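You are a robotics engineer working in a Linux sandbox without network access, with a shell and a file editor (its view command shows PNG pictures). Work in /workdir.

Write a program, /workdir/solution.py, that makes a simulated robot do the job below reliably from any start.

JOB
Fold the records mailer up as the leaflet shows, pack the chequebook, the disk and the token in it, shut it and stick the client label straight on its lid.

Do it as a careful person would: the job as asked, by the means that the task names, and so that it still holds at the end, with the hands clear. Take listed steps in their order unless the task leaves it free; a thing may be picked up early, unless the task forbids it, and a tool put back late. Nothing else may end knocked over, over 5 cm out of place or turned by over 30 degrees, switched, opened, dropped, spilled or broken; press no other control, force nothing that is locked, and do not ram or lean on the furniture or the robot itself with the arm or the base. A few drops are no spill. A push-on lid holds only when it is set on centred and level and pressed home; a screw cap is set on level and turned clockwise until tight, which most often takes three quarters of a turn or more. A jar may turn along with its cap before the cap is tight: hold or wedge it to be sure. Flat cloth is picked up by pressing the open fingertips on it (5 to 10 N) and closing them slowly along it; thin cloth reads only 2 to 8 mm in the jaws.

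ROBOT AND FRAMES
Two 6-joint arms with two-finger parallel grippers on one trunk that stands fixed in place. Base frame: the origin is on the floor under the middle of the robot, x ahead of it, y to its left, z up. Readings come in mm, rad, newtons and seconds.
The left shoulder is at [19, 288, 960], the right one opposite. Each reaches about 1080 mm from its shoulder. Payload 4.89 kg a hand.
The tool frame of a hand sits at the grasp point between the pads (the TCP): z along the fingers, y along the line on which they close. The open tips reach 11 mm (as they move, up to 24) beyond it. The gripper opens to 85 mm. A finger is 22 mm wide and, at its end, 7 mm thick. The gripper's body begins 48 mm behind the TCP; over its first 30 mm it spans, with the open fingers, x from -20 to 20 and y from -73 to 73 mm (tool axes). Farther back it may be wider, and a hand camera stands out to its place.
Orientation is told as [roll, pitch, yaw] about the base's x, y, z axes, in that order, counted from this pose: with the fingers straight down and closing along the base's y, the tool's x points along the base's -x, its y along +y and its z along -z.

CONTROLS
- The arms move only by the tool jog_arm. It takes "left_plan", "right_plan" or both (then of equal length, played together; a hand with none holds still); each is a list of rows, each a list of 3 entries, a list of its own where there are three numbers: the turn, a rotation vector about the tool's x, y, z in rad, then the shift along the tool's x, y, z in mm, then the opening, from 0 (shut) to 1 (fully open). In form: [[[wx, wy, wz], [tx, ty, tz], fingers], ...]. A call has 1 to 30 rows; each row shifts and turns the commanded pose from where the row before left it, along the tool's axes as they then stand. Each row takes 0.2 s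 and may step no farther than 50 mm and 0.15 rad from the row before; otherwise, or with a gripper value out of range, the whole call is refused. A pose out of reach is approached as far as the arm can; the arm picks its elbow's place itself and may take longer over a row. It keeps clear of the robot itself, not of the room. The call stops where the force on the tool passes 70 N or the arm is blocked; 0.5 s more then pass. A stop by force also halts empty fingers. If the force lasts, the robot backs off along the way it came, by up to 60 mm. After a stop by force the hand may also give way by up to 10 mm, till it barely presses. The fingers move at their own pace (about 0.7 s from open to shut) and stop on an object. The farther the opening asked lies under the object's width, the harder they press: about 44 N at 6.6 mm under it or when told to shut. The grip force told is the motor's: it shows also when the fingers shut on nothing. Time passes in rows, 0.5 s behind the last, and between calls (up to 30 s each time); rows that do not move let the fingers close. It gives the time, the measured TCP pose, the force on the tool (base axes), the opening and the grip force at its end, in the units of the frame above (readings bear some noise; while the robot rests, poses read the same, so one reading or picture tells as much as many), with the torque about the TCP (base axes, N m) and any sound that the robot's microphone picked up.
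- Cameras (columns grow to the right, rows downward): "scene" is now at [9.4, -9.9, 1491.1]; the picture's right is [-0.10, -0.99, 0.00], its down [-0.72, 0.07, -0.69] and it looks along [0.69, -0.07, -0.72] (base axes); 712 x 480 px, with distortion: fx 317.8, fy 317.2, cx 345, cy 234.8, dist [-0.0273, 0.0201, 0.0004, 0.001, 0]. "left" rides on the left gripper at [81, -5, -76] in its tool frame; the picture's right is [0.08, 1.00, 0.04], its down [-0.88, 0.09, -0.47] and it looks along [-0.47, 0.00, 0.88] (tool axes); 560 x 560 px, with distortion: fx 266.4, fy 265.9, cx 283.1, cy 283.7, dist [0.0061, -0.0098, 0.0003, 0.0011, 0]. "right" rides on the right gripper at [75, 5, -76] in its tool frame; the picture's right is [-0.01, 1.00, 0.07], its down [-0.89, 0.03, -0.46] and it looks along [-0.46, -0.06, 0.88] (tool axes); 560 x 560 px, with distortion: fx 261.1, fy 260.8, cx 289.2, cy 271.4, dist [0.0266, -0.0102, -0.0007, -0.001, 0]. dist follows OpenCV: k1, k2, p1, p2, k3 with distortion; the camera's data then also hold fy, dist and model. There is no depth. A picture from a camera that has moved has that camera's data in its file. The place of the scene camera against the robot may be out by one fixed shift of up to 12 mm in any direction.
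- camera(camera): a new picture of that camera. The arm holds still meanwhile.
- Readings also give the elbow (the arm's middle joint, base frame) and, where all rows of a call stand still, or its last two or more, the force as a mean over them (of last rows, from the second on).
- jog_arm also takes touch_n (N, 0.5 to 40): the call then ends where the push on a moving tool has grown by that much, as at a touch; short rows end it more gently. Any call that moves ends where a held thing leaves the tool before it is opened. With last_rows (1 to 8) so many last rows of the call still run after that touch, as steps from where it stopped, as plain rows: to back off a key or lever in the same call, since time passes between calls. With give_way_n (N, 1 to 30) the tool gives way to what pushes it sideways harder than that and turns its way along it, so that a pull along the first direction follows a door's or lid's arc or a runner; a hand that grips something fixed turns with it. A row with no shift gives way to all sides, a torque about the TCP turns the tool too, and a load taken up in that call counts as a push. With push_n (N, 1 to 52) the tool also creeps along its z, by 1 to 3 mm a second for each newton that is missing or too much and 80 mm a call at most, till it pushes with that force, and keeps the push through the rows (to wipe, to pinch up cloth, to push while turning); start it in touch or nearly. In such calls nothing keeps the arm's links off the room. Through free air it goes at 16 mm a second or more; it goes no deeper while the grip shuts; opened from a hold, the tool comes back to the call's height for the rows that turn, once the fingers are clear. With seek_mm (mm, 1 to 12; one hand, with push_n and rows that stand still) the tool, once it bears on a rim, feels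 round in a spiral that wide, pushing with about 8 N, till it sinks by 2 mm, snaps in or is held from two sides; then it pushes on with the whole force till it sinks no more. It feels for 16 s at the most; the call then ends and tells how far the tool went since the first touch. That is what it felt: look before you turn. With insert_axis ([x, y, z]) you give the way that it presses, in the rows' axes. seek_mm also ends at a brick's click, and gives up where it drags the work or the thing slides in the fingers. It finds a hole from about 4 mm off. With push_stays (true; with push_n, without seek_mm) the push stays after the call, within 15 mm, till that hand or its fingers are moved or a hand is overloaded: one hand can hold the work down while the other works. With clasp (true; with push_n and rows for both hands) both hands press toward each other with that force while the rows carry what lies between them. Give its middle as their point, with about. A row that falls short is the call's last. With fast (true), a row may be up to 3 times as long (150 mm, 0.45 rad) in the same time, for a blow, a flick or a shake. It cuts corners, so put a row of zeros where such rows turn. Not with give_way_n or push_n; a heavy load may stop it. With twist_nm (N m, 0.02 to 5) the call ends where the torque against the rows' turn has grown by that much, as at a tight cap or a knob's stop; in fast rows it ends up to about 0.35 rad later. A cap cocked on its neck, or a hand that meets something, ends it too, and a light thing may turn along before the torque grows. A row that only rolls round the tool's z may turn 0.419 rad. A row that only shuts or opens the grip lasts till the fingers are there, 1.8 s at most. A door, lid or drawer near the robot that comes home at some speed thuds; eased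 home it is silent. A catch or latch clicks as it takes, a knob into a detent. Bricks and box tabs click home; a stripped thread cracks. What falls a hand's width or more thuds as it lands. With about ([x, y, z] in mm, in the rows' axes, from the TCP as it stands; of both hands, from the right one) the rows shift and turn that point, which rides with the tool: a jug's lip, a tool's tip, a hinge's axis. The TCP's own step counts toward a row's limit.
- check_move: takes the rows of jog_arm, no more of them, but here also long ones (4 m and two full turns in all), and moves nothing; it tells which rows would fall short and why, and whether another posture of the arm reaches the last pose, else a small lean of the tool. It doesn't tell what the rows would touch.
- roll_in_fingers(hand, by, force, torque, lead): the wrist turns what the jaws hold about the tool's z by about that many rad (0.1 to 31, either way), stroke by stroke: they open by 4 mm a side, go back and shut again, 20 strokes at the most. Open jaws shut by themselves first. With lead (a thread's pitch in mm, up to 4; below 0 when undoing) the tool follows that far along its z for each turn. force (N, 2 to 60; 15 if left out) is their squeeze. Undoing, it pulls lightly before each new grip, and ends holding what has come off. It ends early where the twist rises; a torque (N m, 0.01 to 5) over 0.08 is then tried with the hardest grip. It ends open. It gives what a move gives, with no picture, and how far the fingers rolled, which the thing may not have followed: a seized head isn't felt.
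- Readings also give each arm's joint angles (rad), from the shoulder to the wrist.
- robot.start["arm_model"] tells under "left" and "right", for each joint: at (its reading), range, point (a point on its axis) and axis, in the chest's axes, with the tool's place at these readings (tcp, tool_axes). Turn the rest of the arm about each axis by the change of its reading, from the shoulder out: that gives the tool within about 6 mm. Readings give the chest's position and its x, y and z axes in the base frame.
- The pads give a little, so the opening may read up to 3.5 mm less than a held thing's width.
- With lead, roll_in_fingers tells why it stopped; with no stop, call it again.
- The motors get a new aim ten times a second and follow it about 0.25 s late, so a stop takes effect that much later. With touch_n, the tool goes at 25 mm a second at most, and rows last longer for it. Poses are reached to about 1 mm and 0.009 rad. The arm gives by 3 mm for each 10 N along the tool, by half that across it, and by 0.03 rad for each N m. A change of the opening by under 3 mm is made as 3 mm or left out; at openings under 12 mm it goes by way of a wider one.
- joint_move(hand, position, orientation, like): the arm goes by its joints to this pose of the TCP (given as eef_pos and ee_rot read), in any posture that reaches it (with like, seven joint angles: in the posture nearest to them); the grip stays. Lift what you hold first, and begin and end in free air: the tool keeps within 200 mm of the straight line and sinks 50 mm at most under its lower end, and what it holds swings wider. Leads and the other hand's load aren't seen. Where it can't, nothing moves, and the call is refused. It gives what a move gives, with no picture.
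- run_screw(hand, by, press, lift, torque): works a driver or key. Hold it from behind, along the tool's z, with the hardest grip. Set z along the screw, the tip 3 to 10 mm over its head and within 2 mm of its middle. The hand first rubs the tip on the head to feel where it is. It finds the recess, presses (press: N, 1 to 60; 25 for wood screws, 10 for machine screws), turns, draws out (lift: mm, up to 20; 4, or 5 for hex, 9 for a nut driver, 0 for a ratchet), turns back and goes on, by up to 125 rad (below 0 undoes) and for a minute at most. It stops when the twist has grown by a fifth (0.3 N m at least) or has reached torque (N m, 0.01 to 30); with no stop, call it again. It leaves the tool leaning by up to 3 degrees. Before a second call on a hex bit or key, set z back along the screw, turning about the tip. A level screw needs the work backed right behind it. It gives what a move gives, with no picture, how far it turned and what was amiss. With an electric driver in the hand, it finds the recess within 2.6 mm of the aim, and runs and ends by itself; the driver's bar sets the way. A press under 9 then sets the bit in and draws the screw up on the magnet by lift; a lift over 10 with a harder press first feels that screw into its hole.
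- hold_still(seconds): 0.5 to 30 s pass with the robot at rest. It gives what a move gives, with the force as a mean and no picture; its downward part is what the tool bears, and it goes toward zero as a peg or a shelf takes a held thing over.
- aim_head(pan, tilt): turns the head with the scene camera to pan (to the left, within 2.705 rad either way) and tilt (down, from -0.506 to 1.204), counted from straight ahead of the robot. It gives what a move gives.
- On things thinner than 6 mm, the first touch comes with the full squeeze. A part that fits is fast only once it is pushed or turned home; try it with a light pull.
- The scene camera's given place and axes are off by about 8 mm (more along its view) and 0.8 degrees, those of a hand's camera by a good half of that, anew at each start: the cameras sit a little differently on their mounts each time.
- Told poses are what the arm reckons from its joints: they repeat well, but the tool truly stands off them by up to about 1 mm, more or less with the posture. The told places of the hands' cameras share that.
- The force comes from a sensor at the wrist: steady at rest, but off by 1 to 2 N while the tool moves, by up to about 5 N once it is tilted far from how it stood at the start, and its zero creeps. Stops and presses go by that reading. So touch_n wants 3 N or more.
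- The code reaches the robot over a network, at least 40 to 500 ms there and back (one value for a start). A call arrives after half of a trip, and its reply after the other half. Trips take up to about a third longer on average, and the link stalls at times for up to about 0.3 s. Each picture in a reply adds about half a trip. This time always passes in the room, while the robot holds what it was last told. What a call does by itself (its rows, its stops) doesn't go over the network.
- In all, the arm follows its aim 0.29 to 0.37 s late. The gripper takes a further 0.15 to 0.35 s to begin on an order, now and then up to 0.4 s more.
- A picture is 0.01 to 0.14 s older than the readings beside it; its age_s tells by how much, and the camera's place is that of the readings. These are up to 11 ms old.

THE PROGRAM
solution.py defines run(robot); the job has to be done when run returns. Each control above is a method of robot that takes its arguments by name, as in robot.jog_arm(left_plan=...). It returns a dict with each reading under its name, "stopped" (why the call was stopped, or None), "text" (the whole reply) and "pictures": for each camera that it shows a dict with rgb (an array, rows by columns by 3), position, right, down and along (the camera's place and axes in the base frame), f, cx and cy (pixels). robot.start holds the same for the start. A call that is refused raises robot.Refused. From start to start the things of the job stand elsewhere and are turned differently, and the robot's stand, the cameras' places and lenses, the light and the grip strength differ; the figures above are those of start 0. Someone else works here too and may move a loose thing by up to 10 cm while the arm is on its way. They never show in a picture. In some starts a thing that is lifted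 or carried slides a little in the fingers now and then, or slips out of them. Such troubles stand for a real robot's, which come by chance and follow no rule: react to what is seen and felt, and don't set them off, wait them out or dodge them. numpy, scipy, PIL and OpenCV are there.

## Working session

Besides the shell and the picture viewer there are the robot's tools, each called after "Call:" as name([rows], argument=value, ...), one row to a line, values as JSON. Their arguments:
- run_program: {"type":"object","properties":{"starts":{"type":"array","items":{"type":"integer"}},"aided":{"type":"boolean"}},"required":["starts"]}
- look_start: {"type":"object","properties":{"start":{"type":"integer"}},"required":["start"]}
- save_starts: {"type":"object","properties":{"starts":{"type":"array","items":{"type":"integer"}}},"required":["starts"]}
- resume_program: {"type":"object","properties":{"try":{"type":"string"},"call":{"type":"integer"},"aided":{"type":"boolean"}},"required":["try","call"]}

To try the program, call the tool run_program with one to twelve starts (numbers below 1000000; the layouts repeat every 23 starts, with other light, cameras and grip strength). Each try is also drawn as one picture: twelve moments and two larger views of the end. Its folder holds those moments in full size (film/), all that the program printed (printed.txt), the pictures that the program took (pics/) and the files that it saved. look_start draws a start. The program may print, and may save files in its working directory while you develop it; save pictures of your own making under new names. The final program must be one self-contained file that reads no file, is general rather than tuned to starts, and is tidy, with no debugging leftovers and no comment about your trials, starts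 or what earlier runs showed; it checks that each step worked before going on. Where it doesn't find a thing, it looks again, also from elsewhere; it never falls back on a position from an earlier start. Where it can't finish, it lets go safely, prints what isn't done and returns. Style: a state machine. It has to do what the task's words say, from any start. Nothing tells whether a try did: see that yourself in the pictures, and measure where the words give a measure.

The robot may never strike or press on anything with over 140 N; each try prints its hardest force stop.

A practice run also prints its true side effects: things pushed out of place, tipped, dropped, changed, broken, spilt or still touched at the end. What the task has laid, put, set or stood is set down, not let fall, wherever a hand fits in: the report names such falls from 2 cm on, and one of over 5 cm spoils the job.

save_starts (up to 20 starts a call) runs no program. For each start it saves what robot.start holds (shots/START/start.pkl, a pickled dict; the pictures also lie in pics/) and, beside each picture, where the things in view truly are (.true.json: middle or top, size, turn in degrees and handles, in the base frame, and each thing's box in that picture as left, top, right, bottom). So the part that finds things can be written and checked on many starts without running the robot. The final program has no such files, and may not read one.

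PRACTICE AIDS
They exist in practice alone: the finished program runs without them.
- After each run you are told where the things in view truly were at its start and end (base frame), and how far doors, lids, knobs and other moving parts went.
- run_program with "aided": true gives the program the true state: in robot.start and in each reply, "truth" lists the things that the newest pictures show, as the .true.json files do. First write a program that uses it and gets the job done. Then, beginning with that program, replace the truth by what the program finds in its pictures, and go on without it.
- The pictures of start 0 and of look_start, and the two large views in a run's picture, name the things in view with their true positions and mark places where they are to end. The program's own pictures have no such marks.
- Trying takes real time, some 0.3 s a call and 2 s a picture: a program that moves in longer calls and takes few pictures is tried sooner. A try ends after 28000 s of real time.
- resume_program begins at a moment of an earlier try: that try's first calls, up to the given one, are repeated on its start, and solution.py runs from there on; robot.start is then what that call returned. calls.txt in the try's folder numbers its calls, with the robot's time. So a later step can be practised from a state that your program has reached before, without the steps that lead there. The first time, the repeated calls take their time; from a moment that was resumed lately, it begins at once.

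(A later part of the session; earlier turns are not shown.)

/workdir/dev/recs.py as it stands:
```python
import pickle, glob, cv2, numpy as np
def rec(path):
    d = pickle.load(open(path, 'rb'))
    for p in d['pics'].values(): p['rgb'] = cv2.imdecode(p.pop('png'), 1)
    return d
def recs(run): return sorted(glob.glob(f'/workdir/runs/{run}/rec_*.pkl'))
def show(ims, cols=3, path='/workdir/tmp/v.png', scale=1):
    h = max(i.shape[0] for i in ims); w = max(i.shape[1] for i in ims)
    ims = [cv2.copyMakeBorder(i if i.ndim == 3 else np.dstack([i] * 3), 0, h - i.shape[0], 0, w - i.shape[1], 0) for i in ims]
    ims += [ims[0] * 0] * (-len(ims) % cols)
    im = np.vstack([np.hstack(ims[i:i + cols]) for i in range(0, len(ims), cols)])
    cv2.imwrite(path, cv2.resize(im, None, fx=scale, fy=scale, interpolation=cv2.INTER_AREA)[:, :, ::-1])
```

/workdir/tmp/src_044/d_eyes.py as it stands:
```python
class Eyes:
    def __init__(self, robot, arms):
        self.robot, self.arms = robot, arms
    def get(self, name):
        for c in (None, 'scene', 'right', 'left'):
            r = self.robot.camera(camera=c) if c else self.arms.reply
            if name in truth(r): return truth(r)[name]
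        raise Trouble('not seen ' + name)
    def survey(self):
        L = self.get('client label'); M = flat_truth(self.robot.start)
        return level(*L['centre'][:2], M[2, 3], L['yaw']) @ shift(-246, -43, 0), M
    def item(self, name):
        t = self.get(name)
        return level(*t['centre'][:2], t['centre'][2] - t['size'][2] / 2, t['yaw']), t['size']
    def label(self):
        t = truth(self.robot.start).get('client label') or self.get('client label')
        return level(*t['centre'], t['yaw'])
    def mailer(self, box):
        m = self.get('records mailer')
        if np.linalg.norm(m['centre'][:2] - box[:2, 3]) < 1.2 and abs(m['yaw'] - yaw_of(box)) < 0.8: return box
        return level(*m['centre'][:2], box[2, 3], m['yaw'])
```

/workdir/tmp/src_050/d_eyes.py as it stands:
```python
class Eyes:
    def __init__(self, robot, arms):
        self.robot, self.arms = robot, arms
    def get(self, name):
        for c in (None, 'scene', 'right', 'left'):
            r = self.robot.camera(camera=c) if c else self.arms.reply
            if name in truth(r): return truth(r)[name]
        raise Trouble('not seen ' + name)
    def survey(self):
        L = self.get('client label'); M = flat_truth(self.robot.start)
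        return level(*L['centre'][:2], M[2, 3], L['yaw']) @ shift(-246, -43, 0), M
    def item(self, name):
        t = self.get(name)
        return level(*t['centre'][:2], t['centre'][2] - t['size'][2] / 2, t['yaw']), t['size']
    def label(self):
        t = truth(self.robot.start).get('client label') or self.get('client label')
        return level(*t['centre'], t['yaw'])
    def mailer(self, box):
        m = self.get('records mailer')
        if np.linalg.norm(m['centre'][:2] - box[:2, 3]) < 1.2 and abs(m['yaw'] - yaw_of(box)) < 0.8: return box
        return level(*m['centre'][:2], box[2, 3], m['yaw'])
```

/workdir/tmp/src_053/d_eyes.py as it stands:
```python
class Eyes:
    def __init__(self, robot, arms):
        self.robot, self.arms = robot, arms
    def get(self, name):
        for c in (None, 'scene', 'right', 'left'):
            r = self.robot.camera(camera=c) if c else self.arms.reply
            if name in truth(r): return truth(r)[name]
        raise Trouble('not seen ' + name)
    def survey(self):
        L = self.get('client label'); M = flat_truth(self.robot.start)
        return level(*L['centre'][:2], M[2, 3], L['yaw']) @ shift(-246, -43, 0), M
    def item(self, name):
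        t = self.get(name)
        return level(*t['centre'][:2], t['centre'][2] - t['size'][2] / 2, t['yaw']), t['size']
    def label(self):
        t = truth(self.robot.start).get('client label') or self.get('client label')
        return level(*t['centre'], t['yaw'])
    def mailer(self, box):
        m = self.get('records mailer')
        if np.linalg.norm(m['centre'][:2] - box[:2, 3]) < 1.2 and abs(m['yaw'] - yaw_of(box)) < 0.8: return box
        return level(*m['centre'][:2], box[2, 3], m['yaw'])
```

```bash
cd /workdir && cat src/c_shapes.py src/d_eyes.py
```

```text
# ---------------------------------------------------------------- shapes, as sets of flat slabs

def rectangle(x0, x1, y0, y1):
    return np.array([(x0, y0), (x1, y0), (x1, y1), (x0, y1)], float)


def centred(length, width):
    return rectangle(-length / 2, length / 2, -width / 2, width / 2)


def slab(outline, bottom, top):
    """The lower and the upper corner for each point of a convex outline."""
    return np.array([[(x, y, bottom), (x, y, top)] for x, y in outline], float)


def blank_panels():
    """name: (parent, way from the hinge to the panel, the hinge's distance that way, slab).

    The mailer's frame lies under the middle of its base, with x to the right and y toward the lid.
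    """
    flap = [(75, 242.8), (75, 281), (72.3, 292.5), (63.5, 301.3), (51.5, 304.4)]
    panels = {'base': (None, Y, 0, centred(181.6, 118)),
              'front wall': ('base', -Y, 59, rectangle(-87.5, 87.5, -126.8, -59)),
              'back wall': ('base', Y, 59, rectangle(-87.5, 87.5, 59, 128)),
              'lid': ('back wall', Y, 128, rectangle(-79.3, 79.3, 128, 242.8)),
              'tuck flap': ('lid', Y, 242.8, flap + [(-x, y) for x, y in flap[::-1]])}
    ear = np.array([(87.5, 62), (141.5, 62), (141.5, 110), (116, 123.7), (87.5, 125.5)])
    wing = np.array([(79.3, 129), (99, 135.7), (116.5, 148), (139, 178.5), (139, 214.5), (79.3, 235.4)])
    for side, s in SIDE.items():
        for name, parent, hinge, outline in (
                ('front ear', 'front wall', 87.5, ear * (1, -1)), ('back ear', 'back wall', 87.5, ear),
                ('wing', 'lid', 79.3, wing), ('outer wall', 'base', 90.8, rectangle(90.8, 160, -60, 60)),
                ('wall top', side + ' outer wall', 160, rectangle(160, 167.3, -56, 56)),
                ('inner wall', side + ' wall top', 167.3, [(167.3, -56), (233.3, -53), (233.3, 53), (167.3, 56)])):
            panels[f'{side} {name}'] = (parent, s * X, hinge, np.multiply(outline, (s, 1)))
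    return {name: (*link, slab(outline, 0, 3)) for name, (*link, outline) in panels.items()}


PANELS = blank_panels()
CREASES = list(PANELS)[1:]
PAD_SIZE = (740, 470)
PAD_THICKNESS = 4
LABEL = centred(60, 80)
LABEL_FREE_END = rectangle(-30, 30, -40, 2)
LABEL_PINCH = (0, -26, -1)


def place_of(values):
    return level(values['x'], values['y'], values['z'], values['yaw'])


def values_of(place):
    return dict(zip('xyz', place[:3, 3]), yaw=yaw_of(place))


def mailer_shape(values):
    frames = {None: place_of(values) @ turn(Y, values.get('tilt', 0))}
    for name, (parent, way, hinge, _) in PANELS.items():
        fold = values.get(name, 0)
        frames[name] = frames[parent] @ turn((way[1], -way[0], 0), fold, way * hinge + 1.5 * Z) if fold else frames[parent]
    return [apply(frames[name], panel[3]) for name, panel in PANELS.items()]


def pad_shape(values):
    return [apply(place_of(values), slab(centred(*PAD_SIZE), -PAD_THICKNESS, 0))]


def label_frame(values):
    return place_of(values) @ turn(X, -values['droop'], LABEL_PINCH)


def item_shape(values):
    return [apply(place_of(values), slab(centred(values['length'], values['width']), 0, values['height']))]


# ---------------------------------------------------------------- pictures, and shapes fitted to them

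def ramp(x, zero, one):
    return np.clip((x - zero) / (one - zero), 0, 1)


def normalised(vectors):
    return vectors / (np.linalg.norm(vectors, axis=-1, keepdims=True) + 1e-9)


def sample(image, pixels):
    pixels = pixels.astype(np.float32)
    return cv2.remap(image, pixels[..., 0], pixels[..., 1], cv2.INTER_LINEAR)


class Shot:
    """A picture and its camera. `mount` is how that sits off its told pose: a turn and a shift."""

    def __init__(self, camera, picture, mount):
        self.camera, self.mount = camera, mount
        axes = np.column_stack([picture[axis] for axis in ('right', 'down', 'along')])
        self.told = pose(Rotation.from_matrix(axes).as_matrix(), picture['position'])
        self.focus = (picture['f'], picture.get('fy', picture['f']))
        self.centre, self.distortion = (picture['cx'], picture['cy']), picture.get('dist', (0,) * 5)
        self.rgb = cv2.GaussianBlur(np.asarray(picture['rgb'], np.float32), (0, 0), 0.7)
        self.size = np.array(self.rgb.shape[1::-1])
        logs = np.log(self.rgb + 10)
        self.light, self.tint = logs[..., 1], logs[..., :2] - logs[..., 1:]

    def eye(self):
        return self.told @ pose(Rotation.from_rotvec(np.radians(self.mount[:3])).as_matrix(), self.mount[3:])

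    def pixels(self, points):
        seen = apply(inv(self.eye()), points)
        flat = seen[..., :2] / np.maximum(seen[..., 2:], 5)
        near = flat / np.maximum(1, np.linalg.norm(flat, axis=-1, keepdims=True) / 1.6)
        k1, k2, p1, p2, k3 = self.distortion
        r2 = (near ** 2).sum(-1, keepdims=True)
        bent = flat * (1 + r2 * (k1 + r2 * (k2 + r2 * k3))) + 2 * near * (near @ (p2, p1))[..., None] + r2 * (p2, p1)
        return bent * self.focus + self.centre

    def shows(self, pixels, margin=0):
        return ((pixels > margin) & (pixels < self.size - 1 - margin)).all(-1)

    def mask(self, slabs, grow=0):
        """The pixels that the slabs cover."""
        mask = np.zeros(self.light.shape, np.uint8)
        corners = np.round(8 * self.pixels(np.concatenate(slabs))).astype(np.int32)
        for part in np.split(corners, np.cumsum([len(s) for s in slabs])[:-1]):
            cv2.fillConvexPoly(mask, cv2.convexHull(part.reshape(-1, 2)), 1, shift=3)
        if grow:
            mask = (cv2.dilate if grow > 0 else cv2.erode)(mask, np.ones((2 * abs(grow) + 1,) * 2, np.uint8))
        return mask.view(bool)

    def tint_of(self, mask):
        require(mask.any(), f'the {self.camera} camera looks past the work')
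        return np.median(self.tint[mask], 0)

    def from_above(self, image, plane, size, cell):
        """The image as it falls on a patch round the plane's origin: columns along x, rows along y."""
        x, y = np.meshgrid(*(np.arange(-n, n + 1) * cell for n in np.floor_divide(size, 2 * cell)))
        return sample(image.astype(np.float32), self.pixels(apply(plane, np.dstack([x, y, 0 * x]))))

    def search(self, score, slabs, plane, size, cell, yaws, rim):
        """The best contrast in `score` between the slabs' outline and a rim round it, and its place on the plane."""
        view, found = self.from_above(score, plane, size, cell), []
        half = int((np.linalg.norm(np.concatenate(slabs), axis=-1).max() + rim) / cell) + 1
        for yaw in yaws:
            inside = np.zeros((2 * half + 1,) * 2, np.uint8)
            for corners in slabs:
                outline = apply(turn(Z, yaw), corners[:, 0])[:, :2] / cell + half
                cv2.fillConvexPoly(inside, np.round(8 * outline).astype(np.int32), 1, shift=3)
            around = (cv2.distanceTransform(1 - inside, cv2.DIST_L2, 3) <= rim / cell) - inside
            contrast = cv2.filter2D(view, -1, inside / inside.sum() - around / around.sum(), borderType=cv2.BORDER_REPLICATE)
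            _, best, _, at = cv2.minMaxLoc(contrast)
            found.append((best, *(at - np.floor_divide(view.shape[::-1], 2)) * cell, yaw))
        best, x, y, yaw = max(found)
        return best, plane @ level(x, y, 0, yaw)

    def contour(self, slabs, spacing=5):
        """Points on the slabs' silhouette, as weights of their corners, and the outward normals in the picture."""
        eye = self.eye()[:3, 3]
        starts = np.cumsum([0] + [len(s) for s in slabs])
        after = np.concatenate([np.roll(np.arange(a, b), -1) for a, b in zip(starts, starts[1:])])
        corners = np.concatenate(slabs) - eye
        middles = np.concatenate([np.broadcast_to(s.mean(0), s.shape) for s in slabs]) - eye
        planes = normalised(np.cross(corners, corners[after]))
        planes *= -np.sign((planes * middles).sum(-1, keepdims=True))
        rise = corners[:, 1] - corners[:, 0]
        thin = np.linalg.norm(rise, axis=1) < 5
        outer = np.where(thin, (rise * middles[:, 0]).sum(-1) < 0, (planes[:, 0] * corners[:, 1]).sum(-1) > 0).astype(int)
        counts = (np.linalg.norm(corners[after, 0] - corners[:, 0], axis=1) / spacing).astype(int)
        edge = np.repeat(np.arange(len(corners)), counts)
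        along = np.concatenate([(np.arange(n) + 0.5) / max(n, 1) for n in counts])
        weights = np.zeros((len(edge), len(corners), 2))
        weights[np.arange(len(edge)), edge, outer[edge]] = 1 - along
        weights[np.arange(len(edge)), after[edge], outer[edge]] = along
        weights = weights.reshape(len(edge), -1)
        points = weights @ corners.reshape(-1, 3)
        beside = points + planes[edge, outer[edge]] * (3.2 + 0.004 * np.linalg.norm(points, axis=1, keepdims=True))
        covered = (np.maximum.reduceat(planes @ beside.T, starts[:-1]) < 0).any((0, 1))
        pixels = self.pixels(points + eye)
        keep = ~covered & self.shows(pixels, 4)
        return weights[keep], normalised(self.pixels(beside + eye) - pixels)[keep]

    def edges(self, pixels, normals, likeness, reach):
        """How far along each normal the thing's colour ends, and how clear that is (0 to 1)."""
        steps = np.arange(-reach - 2, reach + 2.1, 0.5)
        line = np.clip(pixels[:, None] + steps[:, None] * normals[:, None], 0, self.size - 1)
        colour, like = sample(self.rgb, line), sample(likeness, line)
        drop = np.maximum(0, like[:, :-8] - like[:, 8:])
        slope = np.linalg.norm(colour[:, 2:-6] - colour[:, 6:-2], axis=-1)
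        steps = steps[4:-4]
        best = (drop * np.sqrt(slope) * np.exp(-(steps / reach) ** 2)).argmax(1)
        peak = slope ** 4 * (np.abs(steps - steps[best, None]) < 1.6) + 1e-9
        rows = np.arange(len(best))
        return peak @ steps / peak.sum(1), ramp(drop[rows, best], 0.15, 0.6) * ramp(slope[rows, best], 3, 15)


MOUNT_SPREAD = {'scene': (0.7, 0.7, 0.7, 10, 10, 14), **{hand: (0.4, 0.4, 0.4, 3, 3, 4) for hand in HANDS}}


class Fit:
    """Lays a shape over some shots. `likeness` tells for each pixel how well its colour suits the thing."""

    def __init__(self, shape, guess, spread, shots, likeness):
        self.shape, self.guess, self.spread = shape, guess, spread
        self.values = dict(guess)
        self.views = [(shot, likeness(shot).astype(np.float32)) for shot in shots]
        self.match = 0

    def cover(self, values):
        """How well the shape covers the thing's colour and no other; black pixels are the hands'."""
        slabs = self.shape(values)
        return sum((like[shot.mask(slabs) & (shot.light > 4)] - 0.5).sum() for shot, like in self.views)

    def slide(self, steps):
        """The guess, shifted and turned in ever finer steps to where it covers best."""
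        values = self.guess
        for step in steps:
            for name, size in (('x', step), ('y', step), ('yaw', step / 2)):
                values = max(({**values, name: values[name] + k * size} for k in (0, -1, 1, -2, 2)), key=self.cover)
        return values

    def refine(self, reaches, calibrate=()):
        """Draw the silhouette onto the edges within each of `reaches` (pixels) in turn.

        The mounts of the cameras in `calibrate` are adjusted too.
        """
        names = list(self.spread)
        mounts = {shot.camera: shot.mount for shot, _ in self.views if shot.camera in calibrate}
        spread = np.concatenate([list(self.spread.values()), *(MOUNT_SPREAD[camera] for camera in mounts)])
        for reach in reaches:
            slabs = self.shape(self.values)
            variants = [slabs] + [self.shape({**self.values, name: self.values[name] + 0.01}) for name in names]
            corners = np.array([np.concatenate(variant).reshape(-1, 3) for variant in variants])
            terms = [self.terms(shot, like, slabs, corners, reach, mounts) for shot, like in self.views]
            slopes, gaps, clear = (np.concatenate(part) for part in zip(*terms))
            off = np.concatenate([[self.values[name] - self.guess[name] for name in names], *mounts.values()])
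            step = np.zeros(len(spread))
            for scale in (reach, reach / 2, reach / 4, reach / 4):
                weighted = slopes.T * clear / (1 + ((gaps - slopes @ step) / scale) ** 2) ** 2 / (1.5 * reach)
                step = np.linalg.solve(weighted @ slopes + np.diag(spread ** -2.0), weighted @ gaps - off / spread ** 2)
            self.values.update({name: self.values[name] + change for name, change in zip(names, step)})
            for mount, change in zip(mounts.values(), step[len(names):].reshape(-1, 6)):
                mount += change
            self.match = ((clear > 0.3) & (np.abs(gaps - slopes @ step) < 1.5)).sum() / max(len(gaps), 20)
        return self.values

    @staticmethod
    def terms(shot, like, slabs, corners, reach, mounts):
        """For each point of the silhouette: how it moves with each unknown, the gap to its edge, and its weight."""
        weights, normals = shot.contour(slabs)
        if not len(weights):
            return np.zeros((0, len(corners) - 1 + 6 * len(mounts))), [], []
        points = weights @ corners
        pixels, *moved = shot.pixels(points)
        for mount in mounts.values():
            for nudge in np.eye(6) * 0.01:
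                mount += nudge
                moved.append(shot.pixels(points[0]))
                mount -= nudge
        gaps, clear = shot.edges(pixels, normals, like, reach)
        nearness = 200 / np.linalg.norm(points[0] - shot.told[:3, 3], axis=1)
        return ((moved - pixels) * normals).sum(-1).T / 0.01 / np.hypot(1, nearness)[:, None], gaps / np.hypot(1, nearness), clear


# ---------------------------------------------------------------- finding things

ITEM_SIZES = {'chequebook': (91, 53, 15), 'disk': (86, 53, 16), 'token': (70, 42, 16)}
DESK_LEVEL = shift(800, 0, 740)            # where the search for the blank begins
NEUTRAL_TINT = (0.015, 0.05)               # midway between card and desk pad, without a colour cast
ORIGIN = values_of(np.eye(4))


def block(size):
    return np.ones((size, size), np.uint8)


class Eyes:
    """Finds the things of the job. The flat blank on its blue pad is the gauge for places and colours."""

    def __init__(self, robot):
        self.robot = robot
        self.mounts = {camera: np.zeros(6) for camera in CAMERAS}
        self.tints = {}
        self.pad = None

    def shot(self, camera):
        return Shot(camera, self.robot.camera(camera=camera)['pictures'][camera], self.mounts[camera])

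    def on_pad(self, shot):
        return shot.mask(pad_shape(values_of(self.pad)), -3)

    def warmth(self, shot):
        """0 for the pad's tint, 1 for the card's."""
        card, pad = self.tints[shot.camera]
        return (shot.tint - pad) @ (card - pad) / max((card - pad) @ (card - pad), 1e-3)

    def find_blank(self):
        """The flat blank's rough place, and with it the pad's, from the head's camera."""
        shot = self.shot('scene')
        warm = shot.tint.sum(-1)
        warm = np.clip(warm - np.median(warm), -0.5, 0.5)
        contrast, blank = shot.search(warm, mailer_shape(ORIGIN), DESK_LEVEL, (1400, 1800), 8, range(0, 360, 6), 30)
        require(contrast > 0.25, 'the flat mailer is not in view')
        slabs = mailer_shape(values_of(blank))
        self.tints['scene'] = shot.tint_of(shot.mask(slabs, -2)), shot.tint_of(shot.mask(slabs, 8) & ~shot.mask(slabs, 3))
        fit = self.fit_blank([shot], blank, dict(x=50, y=50, z=30, yaw=10))
        blank = place_of(fit.refine((8, 6, 4, 3, 3)))
        blue = np.maximum(ramp(self.warmth(shot), 0.45, 0.15), shot.mask(mailer_shape(fit.values), 2))
        contrast, self.pad = shot.search(blue, pad_shape(ORIGIN), shift(*blank[:3, 3]), (1400, 1400), 10, range(-90, 90, 3), 30)
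        require(fit.match > 0.6 and contrast > 0.5, 'the flat mailer and its pad are not in full view')
        return blank

    def fit_blank(self, shots, blank, spread):
        return Fit(mailer_shape, values_of(blank), spread, shots, lambda shot: ramp(self.warmth(shot), 0.3, 0.85))

    def calibrate(self, shots, blank, doubt):
        """Place the blank, the pad and the cameras' mounts so that all shots agree; `doubt` is that of the height."""
        slabs = mailer_shape(values_of(blank))
        for camera in CAMERAS:
            self.tints[camera] = np.mean([(shot.tint_of(shot.mask(slabs, -3)), shot.tint_of(self.on_pad(shot) & ~shot.mask(slabs, 3)))
                                          for shot in shots if shot.camera == camera], 0)
        fit = self.fit_blank(shots, blank, dict(x=50, y=50, z=doubt, yaw=10))
        blank = place_of(fit.refine((30, 24, 18, 12, 8, 6, 4, 3, 3, 3), CAMERAS))
        require(fit.match > 0.6, 'the cameras do not agree on the flat mailer')
        fit = Fit(pad_shape, dict(values_of(self.pad), z=blank[2, 3]), dict(x=50, y=50, yaw=10), shots,
                  lambda shot: ramp(self.warmth(shot), 0.45, 0.15))
        self.pad = place_of(fit.refine((30, 20, 12, 8, 5, 3)))
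        return blank

    def desk_edge(self, shot):
        """The x, in the pad's frame, at which the desk ends toward the robot."""
        strip = self.pad @ level(-570, 0, -PAD_THICKNESS, 180)
        view = shot.from_above(np.dstack([shot.light, 3 * shot.tint]), strip, (330, 400), 5)
        change = np.linalg.norm(np.median(view[:, 3:] - view[:, :-3], 0), axis=-1)
        return -417 - 5 * np.argmax(np.append(change, 1) > 0.12)

    def card(self, shot, slabs):
        """How like the mailer each pixel is: warm in tint, and of a colour that the desk beside it lacks."""
        warm, near = ramp(self.warmth(shot), 0.45, 0.8), shot.mask(slabs, 45)
        card = near & (warm > 0.9) & (self.on_pad(shot) | shot.mask(slabs, -4))
        desk = near & (warm > 0.3) & ~card & ~shot.mask(slabs, 6)
        colours = np.dstack([(shot.light - 2.5) / 0.1, (shot.tint - self.tints[shot.camera][0] + 0.3) / 0.025])
        bins = np.clip(colours, 0, 31).astype(int) @ (32 ** 2, 32, 1)
        of_card, of_desk = (gaussian_filter(np.bincount(bins[part], minlength=32 ** 3).reshape(32, 32, 32) * 1.0, 0.7).ravel()
                            for part in (card, desk))
        return warm * cv2.GaussianBlur(((of_card + 0.5) / (of_card + of_desk + 0.7))[bins], (0, 0), 0.8)

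    def mailer(self, box, folds, loose, cameras):
        """The mailer's fit, from where it was last seen; the creases in `loose` may stand well off `folds`."""
        guess, shots = dict(folds, tilt=0, **values_of(box)), [self.shot(camera) for camera in cameras]
        spread = dict({name: 10 if name in loose else 1 for name in CREASES}, x=20, y=20, yaw=10, tilt=0.7)
        for _ in range(4):
            fit = Fit(mailer_shape, guess, spread, shots, lambda shot: self.card(shot, mailer_shape(guess)))
            place = place_of(fit.refine((20, 14, 10, 7, 5, 4, 3, 3)))
            if fit.match < 0.45:
                guess = fit.slide((40, 20, 20, 10, 10, 5))
            elif apart(place, place_of(guess))[0] > 12:
                guess = dict(guess, **values_of(place))
            else:
                return fit
        raise Trouble('the mailer does not look as it should')

    def paint(self, shot, name):
        """How like this item each pixel is: green, red, or yellow beside dark keys and print."""
        red, yellow = np.moveaxis(shot.tint - np.mean(self.tints[shot.camera], 0) + NEUTRAL_TINT, -1, 0)
        paints = {'chequebook': ramp(np.minimum(-red, yellow + 0.05), 0.05, 0.4), 'disk': ramp(red - abs(yellow), 0.15, 0.6)}
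        others = cv2.dilate(ramp(sum(paints.values()), 0.05, 0.45), block(5))
        busy = cv2.morphologyEx(shot.light, cv2.MORPH_GRADIENT, block(9 if shot.camera == 'scene' else 15))
        paints['token'] = ramp(yellow - abs(red), 0.1, 0.4) * ramp(busy, 0.15, 0.4) * (1 - others)
        return paints[name]

    def item(self, shot, name, plane, size):
        """The item's values, if the shot shows it standing on this patch of the plane."""
        length, width, height = ITEM_SIZES[name]
        paint = self.paint(shot, name)
        contrast, place = shot.search(paint, [slab(centred(length, width), 0, 0)], shift(0, 0, 0.8 * height) @ plane,
                                      size, 4, range(0, 180, 12), 15)
        guess = dict(values_of(place), z=plane[2, 3], length=length, width=width, height=height)
        fit = Fit(item_shape, guess, dict(x=20, y=20, yaw=20, length=4, width=3), [shot], lambda _: paint)
        fit.refine((10, 7, 5, 4, 3))
        self.last = contrast, fit
        return fit.values if contrast > 0.17 and fit.match > 0.5 else None

    def dispenser(self):
        """The rough place of the label, at the front of the dispenser's dark body."""
        shot = self.shot('scene')
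        on_pad = self.on_pad(shot)
        dark = ramp(shot.rgb[..., 2] / np.median(shot.rgb[on_pad, 2]), 0.75, 0.55) * on_pad
        contrast, body = shot.search(dark, [slab(centred(90, 150), 0, 0)], self.pad @ shift(0, 0, 35), PAD_SIZE, 5, [0], 25)
        self.last = contrast
        require(contrast > 0.4, 'the label dispenser is not in view')
        away = unit((body - shot.eye())[:3, 3] * (1, 1, 0))
        return shift(*45 * away) @ body @ shift(0, -70, 35)

    def label(self, shots, outline, near, span, **spread):
        """The label's values, if it lies within `span` of the values `near`; `outline` is the part that stands out."""
        def shape(values, outline=outline):
            return [apply(label_frame(values), slab(outline, 0, 0))]

        def white(shot):
            return np.log(shot.rgb.min(-1) + 10)

        def paper(shot):
            face = shot.mask(shape(guess, 0.85 * LABEL))
            return np.maximum(face, ramp(white(shot) - np.percentile(np.append(white(shot)[face], 0), 80), -0.45, -0.1))
        last = shots[-1]
        ground = cv2.morphologyEx(white(last), cv2.MORPH_CLOSE, block(7))
        score = ramp(ground - np.median(ground[self.on_pad(last)]), 0, 0.7)
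        contrast, place = last.search(score, [slab(LABEL, 0, 0)], label_frame(near), (100 + 2 * span,) * 2, 2, [0], 12)
        dx, dy = (place - label_frame(near))[:2, 3]
        guess = dict(near, x=near['x'] + dx, y=near['y'] + dy)
        fit = Fit(shape, guess, dict(spread, x=20, y=20, yaw=10), shots, paper)
        fit.refine((12, 8, 6, 4, 3, 3))
        self.last = contrast, fit
        return fit.values if contrast > 0.2 and fit.match > 0.55 else None
```

```bash
cd /workdir && cat dev/mk.py dev/lg.sh; cat dev/common.py; ls runs | tail -12; ls runs/054_start16 | head -50
```

```text
"""mk.py [from=RUN:state] [first=state] [stop=state] [x=extra.py] [final=1]"""
import sys, glob, pickle, base64, re
def source(a):
    src = ''.join(open(f).read() for f in sorted(glob.glob('/workdir/src/[a-z]_*.py')))
    if a.get('final'): return src
    if 'x' in a: src += '\n' + open('/workdir/dev/' + a['x']).read()
    saved, call = '', 0
    if 'from' in a:
        run, st = a['from'].split(':'); f = glob.glob(f'/workdir/runs/{run}*/at_{st}.pkl'); f = sorted(f, key=len)[0]
        raw = open(f, 'rb').read(); saved = base64.b64encode(raw).decode(); call = pickle.loads(raw)['call']
        print('resume', f.split('/')[3], 'call', call)
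    states = sorted((set(re.findall(r"return '(\w+)'", src)) | set(re.findall(r"^    '(\w+)': '", src, re.M)) | {'find_blank'}) & set(re.findall(r'def (\w+)\(self\)', src)))
    return src + f"\nSAVED = {saved!r}\nCALL0 = {call}\nSTOP = {a.get('stop')!r}\nFIRST = {a.get('first')!r}\nSTATES = {states}\nQUIET = {bool(a.get('quiet'))}\n" + open('/workdir/dev/overlay.py').read()
if __name__ == '__main__':
    open('/workdir/solution.py', 'w').write(source(dict(x.split('=') for x in sys.argv[1:])))
#!/bin/bash
# lg.sh run start from to
sed -n "/== $3/,/== $4/p" /workdir/runs/$1_start$2/log.txt | sed -E 's/(left|right) hand\): the //; s/\.0 / /' | cut -c1-${5:-130}
import os; os.environ["OMP_NUM_THREADS"] = os.environ["OPENBLAS_NUM_THREADS"] = "1"
import sys, json, os, time; sys.path.insert(0, '/workdir/dev')
from recs import *
import mk
_cwd = os.getcwd(); os.makedirs('/tmp/dry', exist_ok=True); os.chdir('/tmp/dry'); exec(mk.source({'quiet': 1})); os.chdir(_cwd); print = say
np.set_printoptions(precision=2, suppress=True, linewidth=220)
def start_of(n):
    st = pickle.load(open(f'/workdir/shots/{n}/start.pkl', 'rb')); d = {}
    for c in ('scene', 'left', 'right'):
        for t in json.load(open(f'/workdir/shots/{n}/pics/000_{c}.true.json'))['things']: d[t['name']] = t
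    st['truth'] = list(d.values()); M = flat_truth(st); L = d['client label']
    return st, d, M, level(*L['centre'][:2], M[2, 3], L['yaw']) @ shift(-246, -43, 0)
def overlay(shot, slabs, like=None, zoom=2, crop=True, reach=3):
    im = cv2.resize(shot.rgb.clip(0, 255).astype(np.uint8), None, fx=zoom, fy=zoom, interpolation=cv2.INTER_CUBIC)
    w, n = shot.contour(slabs)
    if not len(w): return im
    p = shot.pixels(w @ np.concatenate(slabs).reshape(-1, 3))
    g, c = shot.edges(p, n, like, reach) if like is not None else (0 * p[:, 0], 1 + 0 * p[:, 0])
    for q, gg, cc in zip(p, g, c): cv2.circle(im, tuple(int(v) for v in ((q + .5) * zoom - .5).round()), 1, (0, 255, 0) if cc > .3 and abs(gg) < 1.5 else (255, 0, 255), -1)
    if crop:
        a = np.maximum(0, (p.min(0) - 25) * zoom).astype(int); b = ((p.max(0) + 25) * zoom).astype(int); im = im[a[1]:b[1], a[0]:b[0]]
    return im
RUNS = [r.split('/')[-1] for r in sorted(glob.glob('/workdir/runs/05[03]_*') + glob.glob('/workdir/runs/048_start3'))]
def survey_shots(run, mounts):
    S = []
    for f in recs(run)[:6]:
        d = rec(f)
        S += [Shot(c, p, mounts[c]) for c, p in d['pics'].items() if len(d['pics']) == 1 or c == 'scene']
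    return S
from multiprocessing import Pool
class Cam:
    def __init__(s, pics): s.pics = pics
    def camera(s, camera): return dict(pictures=s.pics)
def eyes_of(run):
    e = Eyes(None); e.mounts, e.tints, e.pad = pickle.load(open(f'/workdir/tmp/eyes_{run}.pkl', 'rb')); return e
053_start53
053_start55
053_start57
053_start60
054_start1
054_start16
054_start19
054_start22
054_start23
054_start35
054_start55
054_start57
at_clear_space.pkl
at_feel_height.pkl
at_fetch_blank.pkl
at_find_blank.pkl
at_survey.pkl
calls.txt
film
film.png
log.txt
pic_001.pkl
pic_004.pkl
pic_006.pkl
pic_008.pkl
pic_011.pkl
pic_013.pkl
pic_016.pkl
pic_019.pkl
pic_021.pkl
pic_031.pkl
pic_040.pkl
pic_052.pkl
pic_053.pkl
pic_069.pkl
pic_070.pkl
pic_072.pkl
pic_073.pkl
pic_090.pkl
pic_091.pkl
pic_093.pkl
pic_094.pkl
pic_111.pkl
pic_112.pkl
pic_114.pkl
pic_115.pkl
pics
printed.txt
solution.py
```

```bash
cd /workdir && cat dev/overlay.py; dev/lg.sh 054 16 fetch_blank xxxx 200 | head -70
```

```text
# ======== practice overlay
import pickle, base64, sys, traceback
LOG = open('log.txt', 'w'); TAIL = []; say = print
def print(*a, **k):
    say(*a, **k, file=LOG, flush=True); TAIL.append(' '.join(map(str, a)))
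np.set_printoptions(precision=1, suppress=True, linewidth=200)
SHORT = {'front wall': 'F', 'back wall': 'B', 'lid': 'Lid', 'tuck flap': 'Tk', 'left lid wing': 'LW', 'right lid wing': 'RW',
         'left front ear': 'LFe', 'right front ear': 'RFe', 'left back ear': 'LBe', 'right back ear': 'RBe',
         'left outer wall': 'LO', 'left wall top': 'LT', 'left inner wall': 'LI', 'right outer wall': 'RO', 'right wall top': 'RT', 'right inner wall': 'RI'}
def truth(r): return {t['name']: t for t in r.get('truth', [])}
LOCAL = {'left front ear': (-114, -92), 'front wall': (0, -93.1), 'left wall top': (-163.5, 0), 'left outer wall': (-125.4, 0), 'left inner wall': (-200.7, 0),
         'right front ear': (114, -92), 'left lid wing': (-105, 185.6), 'right lid wing': (105, 185.6), 'left back ear': (-114, 92.2), 'right back ear': (114, 92.2),
         'right outer wall': (125.4, 0), 'back wall': (0, 93.7), 'tuck flap': (0, 273.7), 'lid': (0, 185.6), 'right wall top': (163.5, 0), 'right inner wall': (200.7, 0)}
def flat_truth(r):
    d = truth(r); m = d['records mailer']
    A = [(0, 0)]; B = [m['centre'][:2]]
    for k, v in LOCAL.items():
        t = d.get('records mailer ' + k)
        if t and abs(t['centre'][2] - m['centre'][2]) < 3: A.append(v); B.append(t['centre'][:2])
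    A = np.array(A, float); B = np.array(B, float)
    a = (A - A.mean(0)) @ [1, 1j]; c = (B - B.mean(0)) @ [1, 1j]
    yaw = np.degrees(np.angle((c * a.conj()).sum())) if len(A) > 2 else m['yaw']
    z = (m['foot_top_z'][0] + m['centre'][2] - 1.5 + m['foot_top_z'][1] - 3) / 3
    return level(*(B.mean(0) - turn(Z, yaw)[:2, :2] @ A.mean(0)), z, yaw)
STD = ('time_s', 'left_', 'right_', 'chest', 'head', 'left joints', 'right joints', 'stopped')
class Spy:
    def __init__(s, robot):
        s.r = robot; s.start = dict(robot.start); s.Refused = robot.Refused; s.n = CALL0; s.job = None; s.ang = {}; s.m = None; s.T = {}
    def __getattr__(s, name):
        def call(**kw):
            r = getattr(s.r, name)(**kw); s.n += 1
            if name == 'jog_arm' and not QUIET: s.log(r, [h for h in HANDS if h + '_plan' in kw][0])
            if name == 'camera' and not QUIET:
                s.T.update(truth(r)); c = kw['camera']; p = dict(r['pictures'][c]); p['png'] = cv2.imencode('.png', p.pop('rgb'))[1]
                pickle.dump(dict(pics={c: p}, truth=truth(r), poses={h: s.job.arms.pose(h) for h in HANDS}), open(f'pic_{s.n:03d}.pkl', 'wb'))
            return r
        return call
    def log(s, r, h):
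        f = sys._getframe(); names = []
        while f:
            if isinstance(f.f_locals.get('self'), Job) and f.f_code.co_name not in ('stroke', 'run', 'over', 'reach'): names.append(f'{f.f_code.co_name[:9]}:{f.f_lineno - f.f_code.co_firstlineno}')
            f = f.f_back
        M = s.job.box if s.job.box is not None else np.eye(4)
        T = pose(Rotation.from_euler('xyz', r[h + '_ee_rot']).as_matrix() @ np.diag([-1., 1, -1]), r[h + '_eef_pos'])
        tip = apply(inv(M) @ T, (0, 0, tip_reach(min(85, r[h + '_finger_gap'])))); F = M[:3, :3].T @ r[h + '_contact_force']
        d = truth(r); o = []
        m = d.get('records mailer')
        if m:
            q = apply(inv(M), m['centre']) - (0, 0, 1.5); t = f"M({q[0]:.0f},{q[1]:.0f},{q[2]:.0f} y{wrap(m['yaw'] - yaw_of(M)):.0f} t{m['tilt']})".replace('-0', '0')
            if t != s.m: o.append(t); s.m = t
        for k, v in SHORT.items():
            t = d.get('records mailer ' + k)
            fine = v in ('RT', 'RI', 'LT', 'LI')
            if t and abs(t['now'] - s.ang.get(v, 0)) > (0.4 if fine else 1.2): s.ang[v] = t['now']; o.append(f"{v}={t['now']:.{int(fine)}f}")
        ex = [l for l in r['text'].split('\n') if l and not l.startswith(STD)]
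        print(s.n, names[0] if names else '', h[0].upper(), '%.0f,%.0f,%.0f' % tuple(tip), 'F%.0f,%.0f,%.0f' % tuple(F.round() + 0), 'g%.1f' % r[h + '_finger_gap'], *o, (r['stopped'] or '')[18:60], *[e[:90] for e in ex])
def _spy_eyes():
    def wrap_(name, report):
        old = getattr(Eyes, name)
        def new(self, *a, **k):
            out = old(self, *a, **k)
            try: print(self.robot.n, 'EYE', name, report(self, out, *a))
            except Exception as e: print('report failed', name, repr(e))
            return out
        setattr(Eyes, name, new)
    def err(self, name, T, period=360):
        t = self.robot.T.get(name)
        return '' if not t or 'yaw' not in t else 'err %.1f %.1f %.1f y%.1f' % (*apply(inv(T), t['centre']), wrap(t['yaw'] - yaw_of(T), period))
    at = lambda self, T: 'pad %.0f %.0f %.1f y%.0f ' % (*(inv(self.pad) @ T)[:3, 3], yaw_of(inv(self.pad) @ T))
    wrap_('calibrate', lambda s, B, *a: 'z %.1f ' % B[2, 3] + err(s, 'records mailer', B @ shift(0, 0, 1.5)))
    wrap_('desk_edge', lambda s, x, *a: x)
    wrap_('mailer', lambda s, f, box, folds, loose, cams: 'match %.2f moved %.1f %.1f y%.1f ' % (f.match, *(inv(box) @ place_of(f.values))[:2, 3], yaw_of(inv(box) @ place_of(f.values))) + err(s, 'records mailer', place_of(f.values) @ shift(0, 0, 1.5)) + ''.join(' %s=%.0f' % (SHORT[c.replace('wing', 'lid wing')], f.values[c]) for c in CREASES if c in loose))
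    wrap_('item', lambda s, v, shot, name, *a: f'{name} {bool(v)} c%.2f m%.2f w%.0f ' % (s.last[0], s.last[1].match, s.last[1].values['width']) + at(s, place_of(s.last[1].values)) + err(s, name, place_of(s.last[1].values) @ shift(0, 0, 8), 180))
    wrap_('label', lambda s, v, *a: f'{bool(v)} c%.2f m%.2f droop %.0f ' % (s.last[0], s.last[1].match, s.last[1].values['droop']) + 'off %.1f %.1f %.1f y%.1f ' % (*(inv(place_of(a[2])) @ place_of(s.last[1].values))[:3, 3], s.last[1].values['yaw'] - a[2]['yaw']) + err(s, 'client label', label_frame(s.last[1].values)))
if not QUIET: _spy_eyes()
def run(robot):
    spy = Spy(robot); state = 'find_blank'
    if SAVED:
        d = pickle.loads(base64.b64decode(SAVED)); spy.start.update(d['start'])
        job = Job.__new__(Job); job.arms = Arms.__new__(Arms); job.eyes = Eyes.__new__(Eyes)
        job.__dict__.update(d['job']); job.arms.__dict__.update(d['arms']); job.eyes.__dict__.update(d['eyes'])
        job.arms.__dict__.setdefault('clicks', 0); job.arms.__dict__.setdefault('carrying', set())
        job.robot = job.arms.robot = job.eyes.robot = spy; state = FIRST or d['state']
    else:
        job = Job(spy)
    spy.job = job
    keep = lambda o, *no: {k: v for k, v in o.items() if k not in no}
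    class Stop(BaseException): pass
    def wrapped(name, fn):
        def go():
            print(f"== {name} call {spy.n} t={job.arms.reply['time_s']:.0f}")
            if not QUIET:
                a = keep(job.arms.__dict__, 'robot'); a['reply'] = keep(a['reply'], 'pictures')
                pickle.dump(dict(state=name, call=spy.n, start=keep(spy.start, 'pictures', 'truth'), job={k: v for k, v in keep(job.__dict__, 'arms', 'eyes', 'robot', 'surveyed').items() if not callable(v)},
                                 arms=a, eyes=keep(job.eyes.__dict__, 'robot', 'last')), open(f'at_{name}.pkl', 'wb'))
            if name == STOP: raise Stop
            return fn()
        return go
    for name in STATES: setattr(job, name, wrapped(name, getattr(job, name)))
    try: job.run(state)
    except Stop: pass
    except Trouble as e: print('TROUBLE', e)
    print('END', ' '.join(f'{k}={v:.0f}' for k, v in spy.ang.items()))
    say([l for l in TAIL if l.startswith('==')][-1], *[l[:150] for l in TAIL if re.match(r'TROUBLE|Not done|[a-z_]+: ', l)], sep='\n')
== fetch_blank call 49 t=91
50 stand_cle:3 L -621,435,303 F0,0,0 g85.3 M(1,0,-1 y0 t0) 
51 take_blan:6 R -93,-1,21 F0,-2,1 g54.8 
53 EYE mailer match 0.83 moved 0.1 -0.4 y0.1 err 1.3 0.3 -0.5 y0.3
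54 take_blan:10 R -94,0,15 F-1,-2,1 g54.8 
55 take_blan:11 R -93,0,8 F-1,-2,1 g54.8 M(0,0,-1 y0 t0) force on the tool changed
56 take_blan:12 R -92,-0,7 F-1,-3,4 g54.8 
57 take_blan:13 R -93,0,7 F1,0,9 g36.8 M(0,-1,-1 y0 t0) 
58 fetch_bla:8 R -95,-1,7 F-1,-2,2 g36.8 M(-3,-1,-1 y0 t0) 
59 fetch_bla:8 R -93,0,11 F-1,-2,0 g36.8 M(0,-1,3 y0 t0) 
60 fetch_bla:10 R -93,-1,12 F1,-1,-1 g36.8 M(-1,-1,3 y1 t1) 
61 fetch_bla:14 R -93,20,51 F1,-3,4 g36.8 M(-1,16,45 y0 t44) B=40 Lid=4 
62 fetch_bla:15 R -93,4,27 F1,-2,0 g27.5 M(1,-11,0 y3 t1) B=13 Lid=-0 held thing left the tool;
fetch_blank: the right hand lost what it held
63 free_hand:6 R -92,2,29 F2,-2,0 g45.5 M(1,-13,-1 y2 t0) 
64 free_hand:8 R -60,18,78 F1,-2,0 g45.5 
65 stand_by:2 L -171,-71,292 F0,0,0 g85.3 
66 stand_by:2 R 170,-72,292 F1,0,-1 g85.3 
== fetch_blank call 66 t=124
67 stand_cle:3 L -422,-189,302 F1,0,0 g85.3 
68 take_blan:6 R -93,-1,20 F2,-2,0 g55.1 
70 EYE mailer match 0.76 moved -0.4 -13.6 y1.9 err 0.9 0.4 -0.5 y0.3 B=12
71 take_blan:6 R -92,-0,20 F1,-2,0 g55.1 M(1,0,-1 y0 t0) 
73 EYE mailer match 0.76 moved 0.1 0.1 y-0 err 0.8 0.3 -0.5 y0.4 B=12
74 take_blan:10 R -92,-1,14 F1,-2,0 g55.1 
75 take_blan:11 R -92,-1,7 F2,-1,0 g55.1 force on the tool changed
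76 take_blan:12 R -92,-0,7 F1,-2,4 g55.7 
77 take_blan:13 R -92,0,7 F4,-2,11 g36.8 M(0,0,-1 y0 t0) 
78 fetch_bla:8 R -93,-0,7 F4,-2,6 g36.8 M(-1,-1,-1 y0 t0) 
79 fetch_bla:8 R -92,0,10 F1,-2,-2 g36.8 M(1,0,2 y0 t0) 
80 fetch_bla:10 R -92,-0,10 F2,-2,-1 g36.8 M(0,-1,3 y0 t0) 
81 fetch_bla:14 R -93,21,49 F1,-2,4 g36.8 M(-1,16,44 y0 t44) B=42 Lid=2 
82 fetch_bla:15 R -93,-0,8 F1,-2,-2 g36.8 M(0,-1,1 y0 t0) B=14 Lid=0 
83 fetch_bla:14 R -93,-12,36 F1,1,0 g25.5 M(3,10,2 y-2 t2) B=11 held thing left the tool;
fetch_blank: the right hand lost what it held
84 free_hand:6 R -92,-4,38 F1,1,-1 g43.5 M(3,19,7 y-2 t8) 
85 free_hand:8 R -59,-30,80 F1,0,-1 g43.5 M(3,20,11 y-2 t11) 
86 stand_by:2 L -170,-60,292 F1,0,0 g85.3 
87 stand_by:2 R 170,-59,293 F0,-1,-1 g85.3 
== fetch_blank call 87 t=163
88 stand_cle:3 L -418,-182,303 F0,0,0 g85.3 
89 take_blan:6 R -93,0,20 F1,-1,0 g55.1 M(3,18,-1 y-2 t0) 
91 EYE mailer match 0.70 moved 2.2 17.2 y-1.7 err 0.4 0.4 -0.5 y-0.4 F=1 B=11
92 take_blan:6 R -92,-0,20 F1,-2,0 g55.1 M(0,0,-1 y0 t0) 
94 EYE mailer match 0.73 moved -0.1 -0 y-0.3 err 0.5 0.5 -0.5 y-0.1 F=2 B=11
95 take_blan:10 R -92,-1,14 F1,-1,-1 g55.1 M(1,0,-1 y0 t0) 
96 take_blan:11 R -92,0,7 F1,-1,0 g55.1 force on the tool changed
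97 take_blan:12 R -92,0,7 F1,-1,3 g55.1 
98 take_blan:13 R -92,0,7 F4,-3,11 g36.8 
99 fetch_bla:8 R -93,-0,7 F3,-2,2 g36.8 M(0,-1,-1 y0 t0) 
100 fetch_bla:8 R -92,0,10 F2,-1,-2 g36.8 M(1,0,2 y0 t0) 
101 fetch_bla:10 R -93,0,10 F1,-1,-1 g36.8 M(-1,0,2 y0 t0) 
102 fetch_bla:14 R -93,22,50 F2,-3,3 g36.8 M(-1,17,44 y0 t44) B=41 Lid=3 
103 fetch_bla:15 R -92,-0,8 F1,-1,-1 g36.8 M(0,0,1 y0 t0) B=15 Lid=0 
104 fetch_bla:14 R -92,-13,41 F1,1,-1 g25.5 M(3,15,4 y-2 t5) B=12 held thing left the tool;
fetch_blank: the right hand lost what it held
105 free_hand:6 R -92,-4,42 F1,1,-1 g43.5 M(2,25,0 y-2 t0) 
106 free_hand:8 R -59,-35,83 F1,0,-1 g43.5 M(2,25,-1 y-2 t0) 
107 stand_by:2 L -170,-58,293 F1,0,0 g85.3 
108 stand_by:2 R 170,-58,292 F1,0,-1 g84.7 
== fetch_blank call 108 t=202
109 stand_cle:3 L -420,-179,302 F0,0,0 g85.3 
110 take_blan:6 R -92,-1,20 F1,-1,-1 g54.8 
112 EYE mailer match 0.69 moved 1.5 23.5 y-3 err 0.6 1.2 -0.5 y0.6 F=2 B=11
113 take_blan:6 R -92,1,20 F2,-1,0 g54.8 M(1,1,-1 y1 t0) 
115 EYE mailer match 0.73 moved 0.2 0.1 y-0.1 err 0.4 1.2 -0.5 y0.7 F=2 B=11
116 take_blan:10 R -92,0,14 F1,-1,0 g54.8 M(0,1,-1 y1 t0) 
117 take_blan:11 R -92,1,7 F2,-1,0 g54.8 M(1,0,-1 y0 t0) force on the tool changed
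118 take_blan:12 R -92,1,7 F2,-2,5 g55.1 
119 take_blan:13 R -93,1,7 F3,-2,10 g36.8 M(-1,1,-1 y0 t0) 
```

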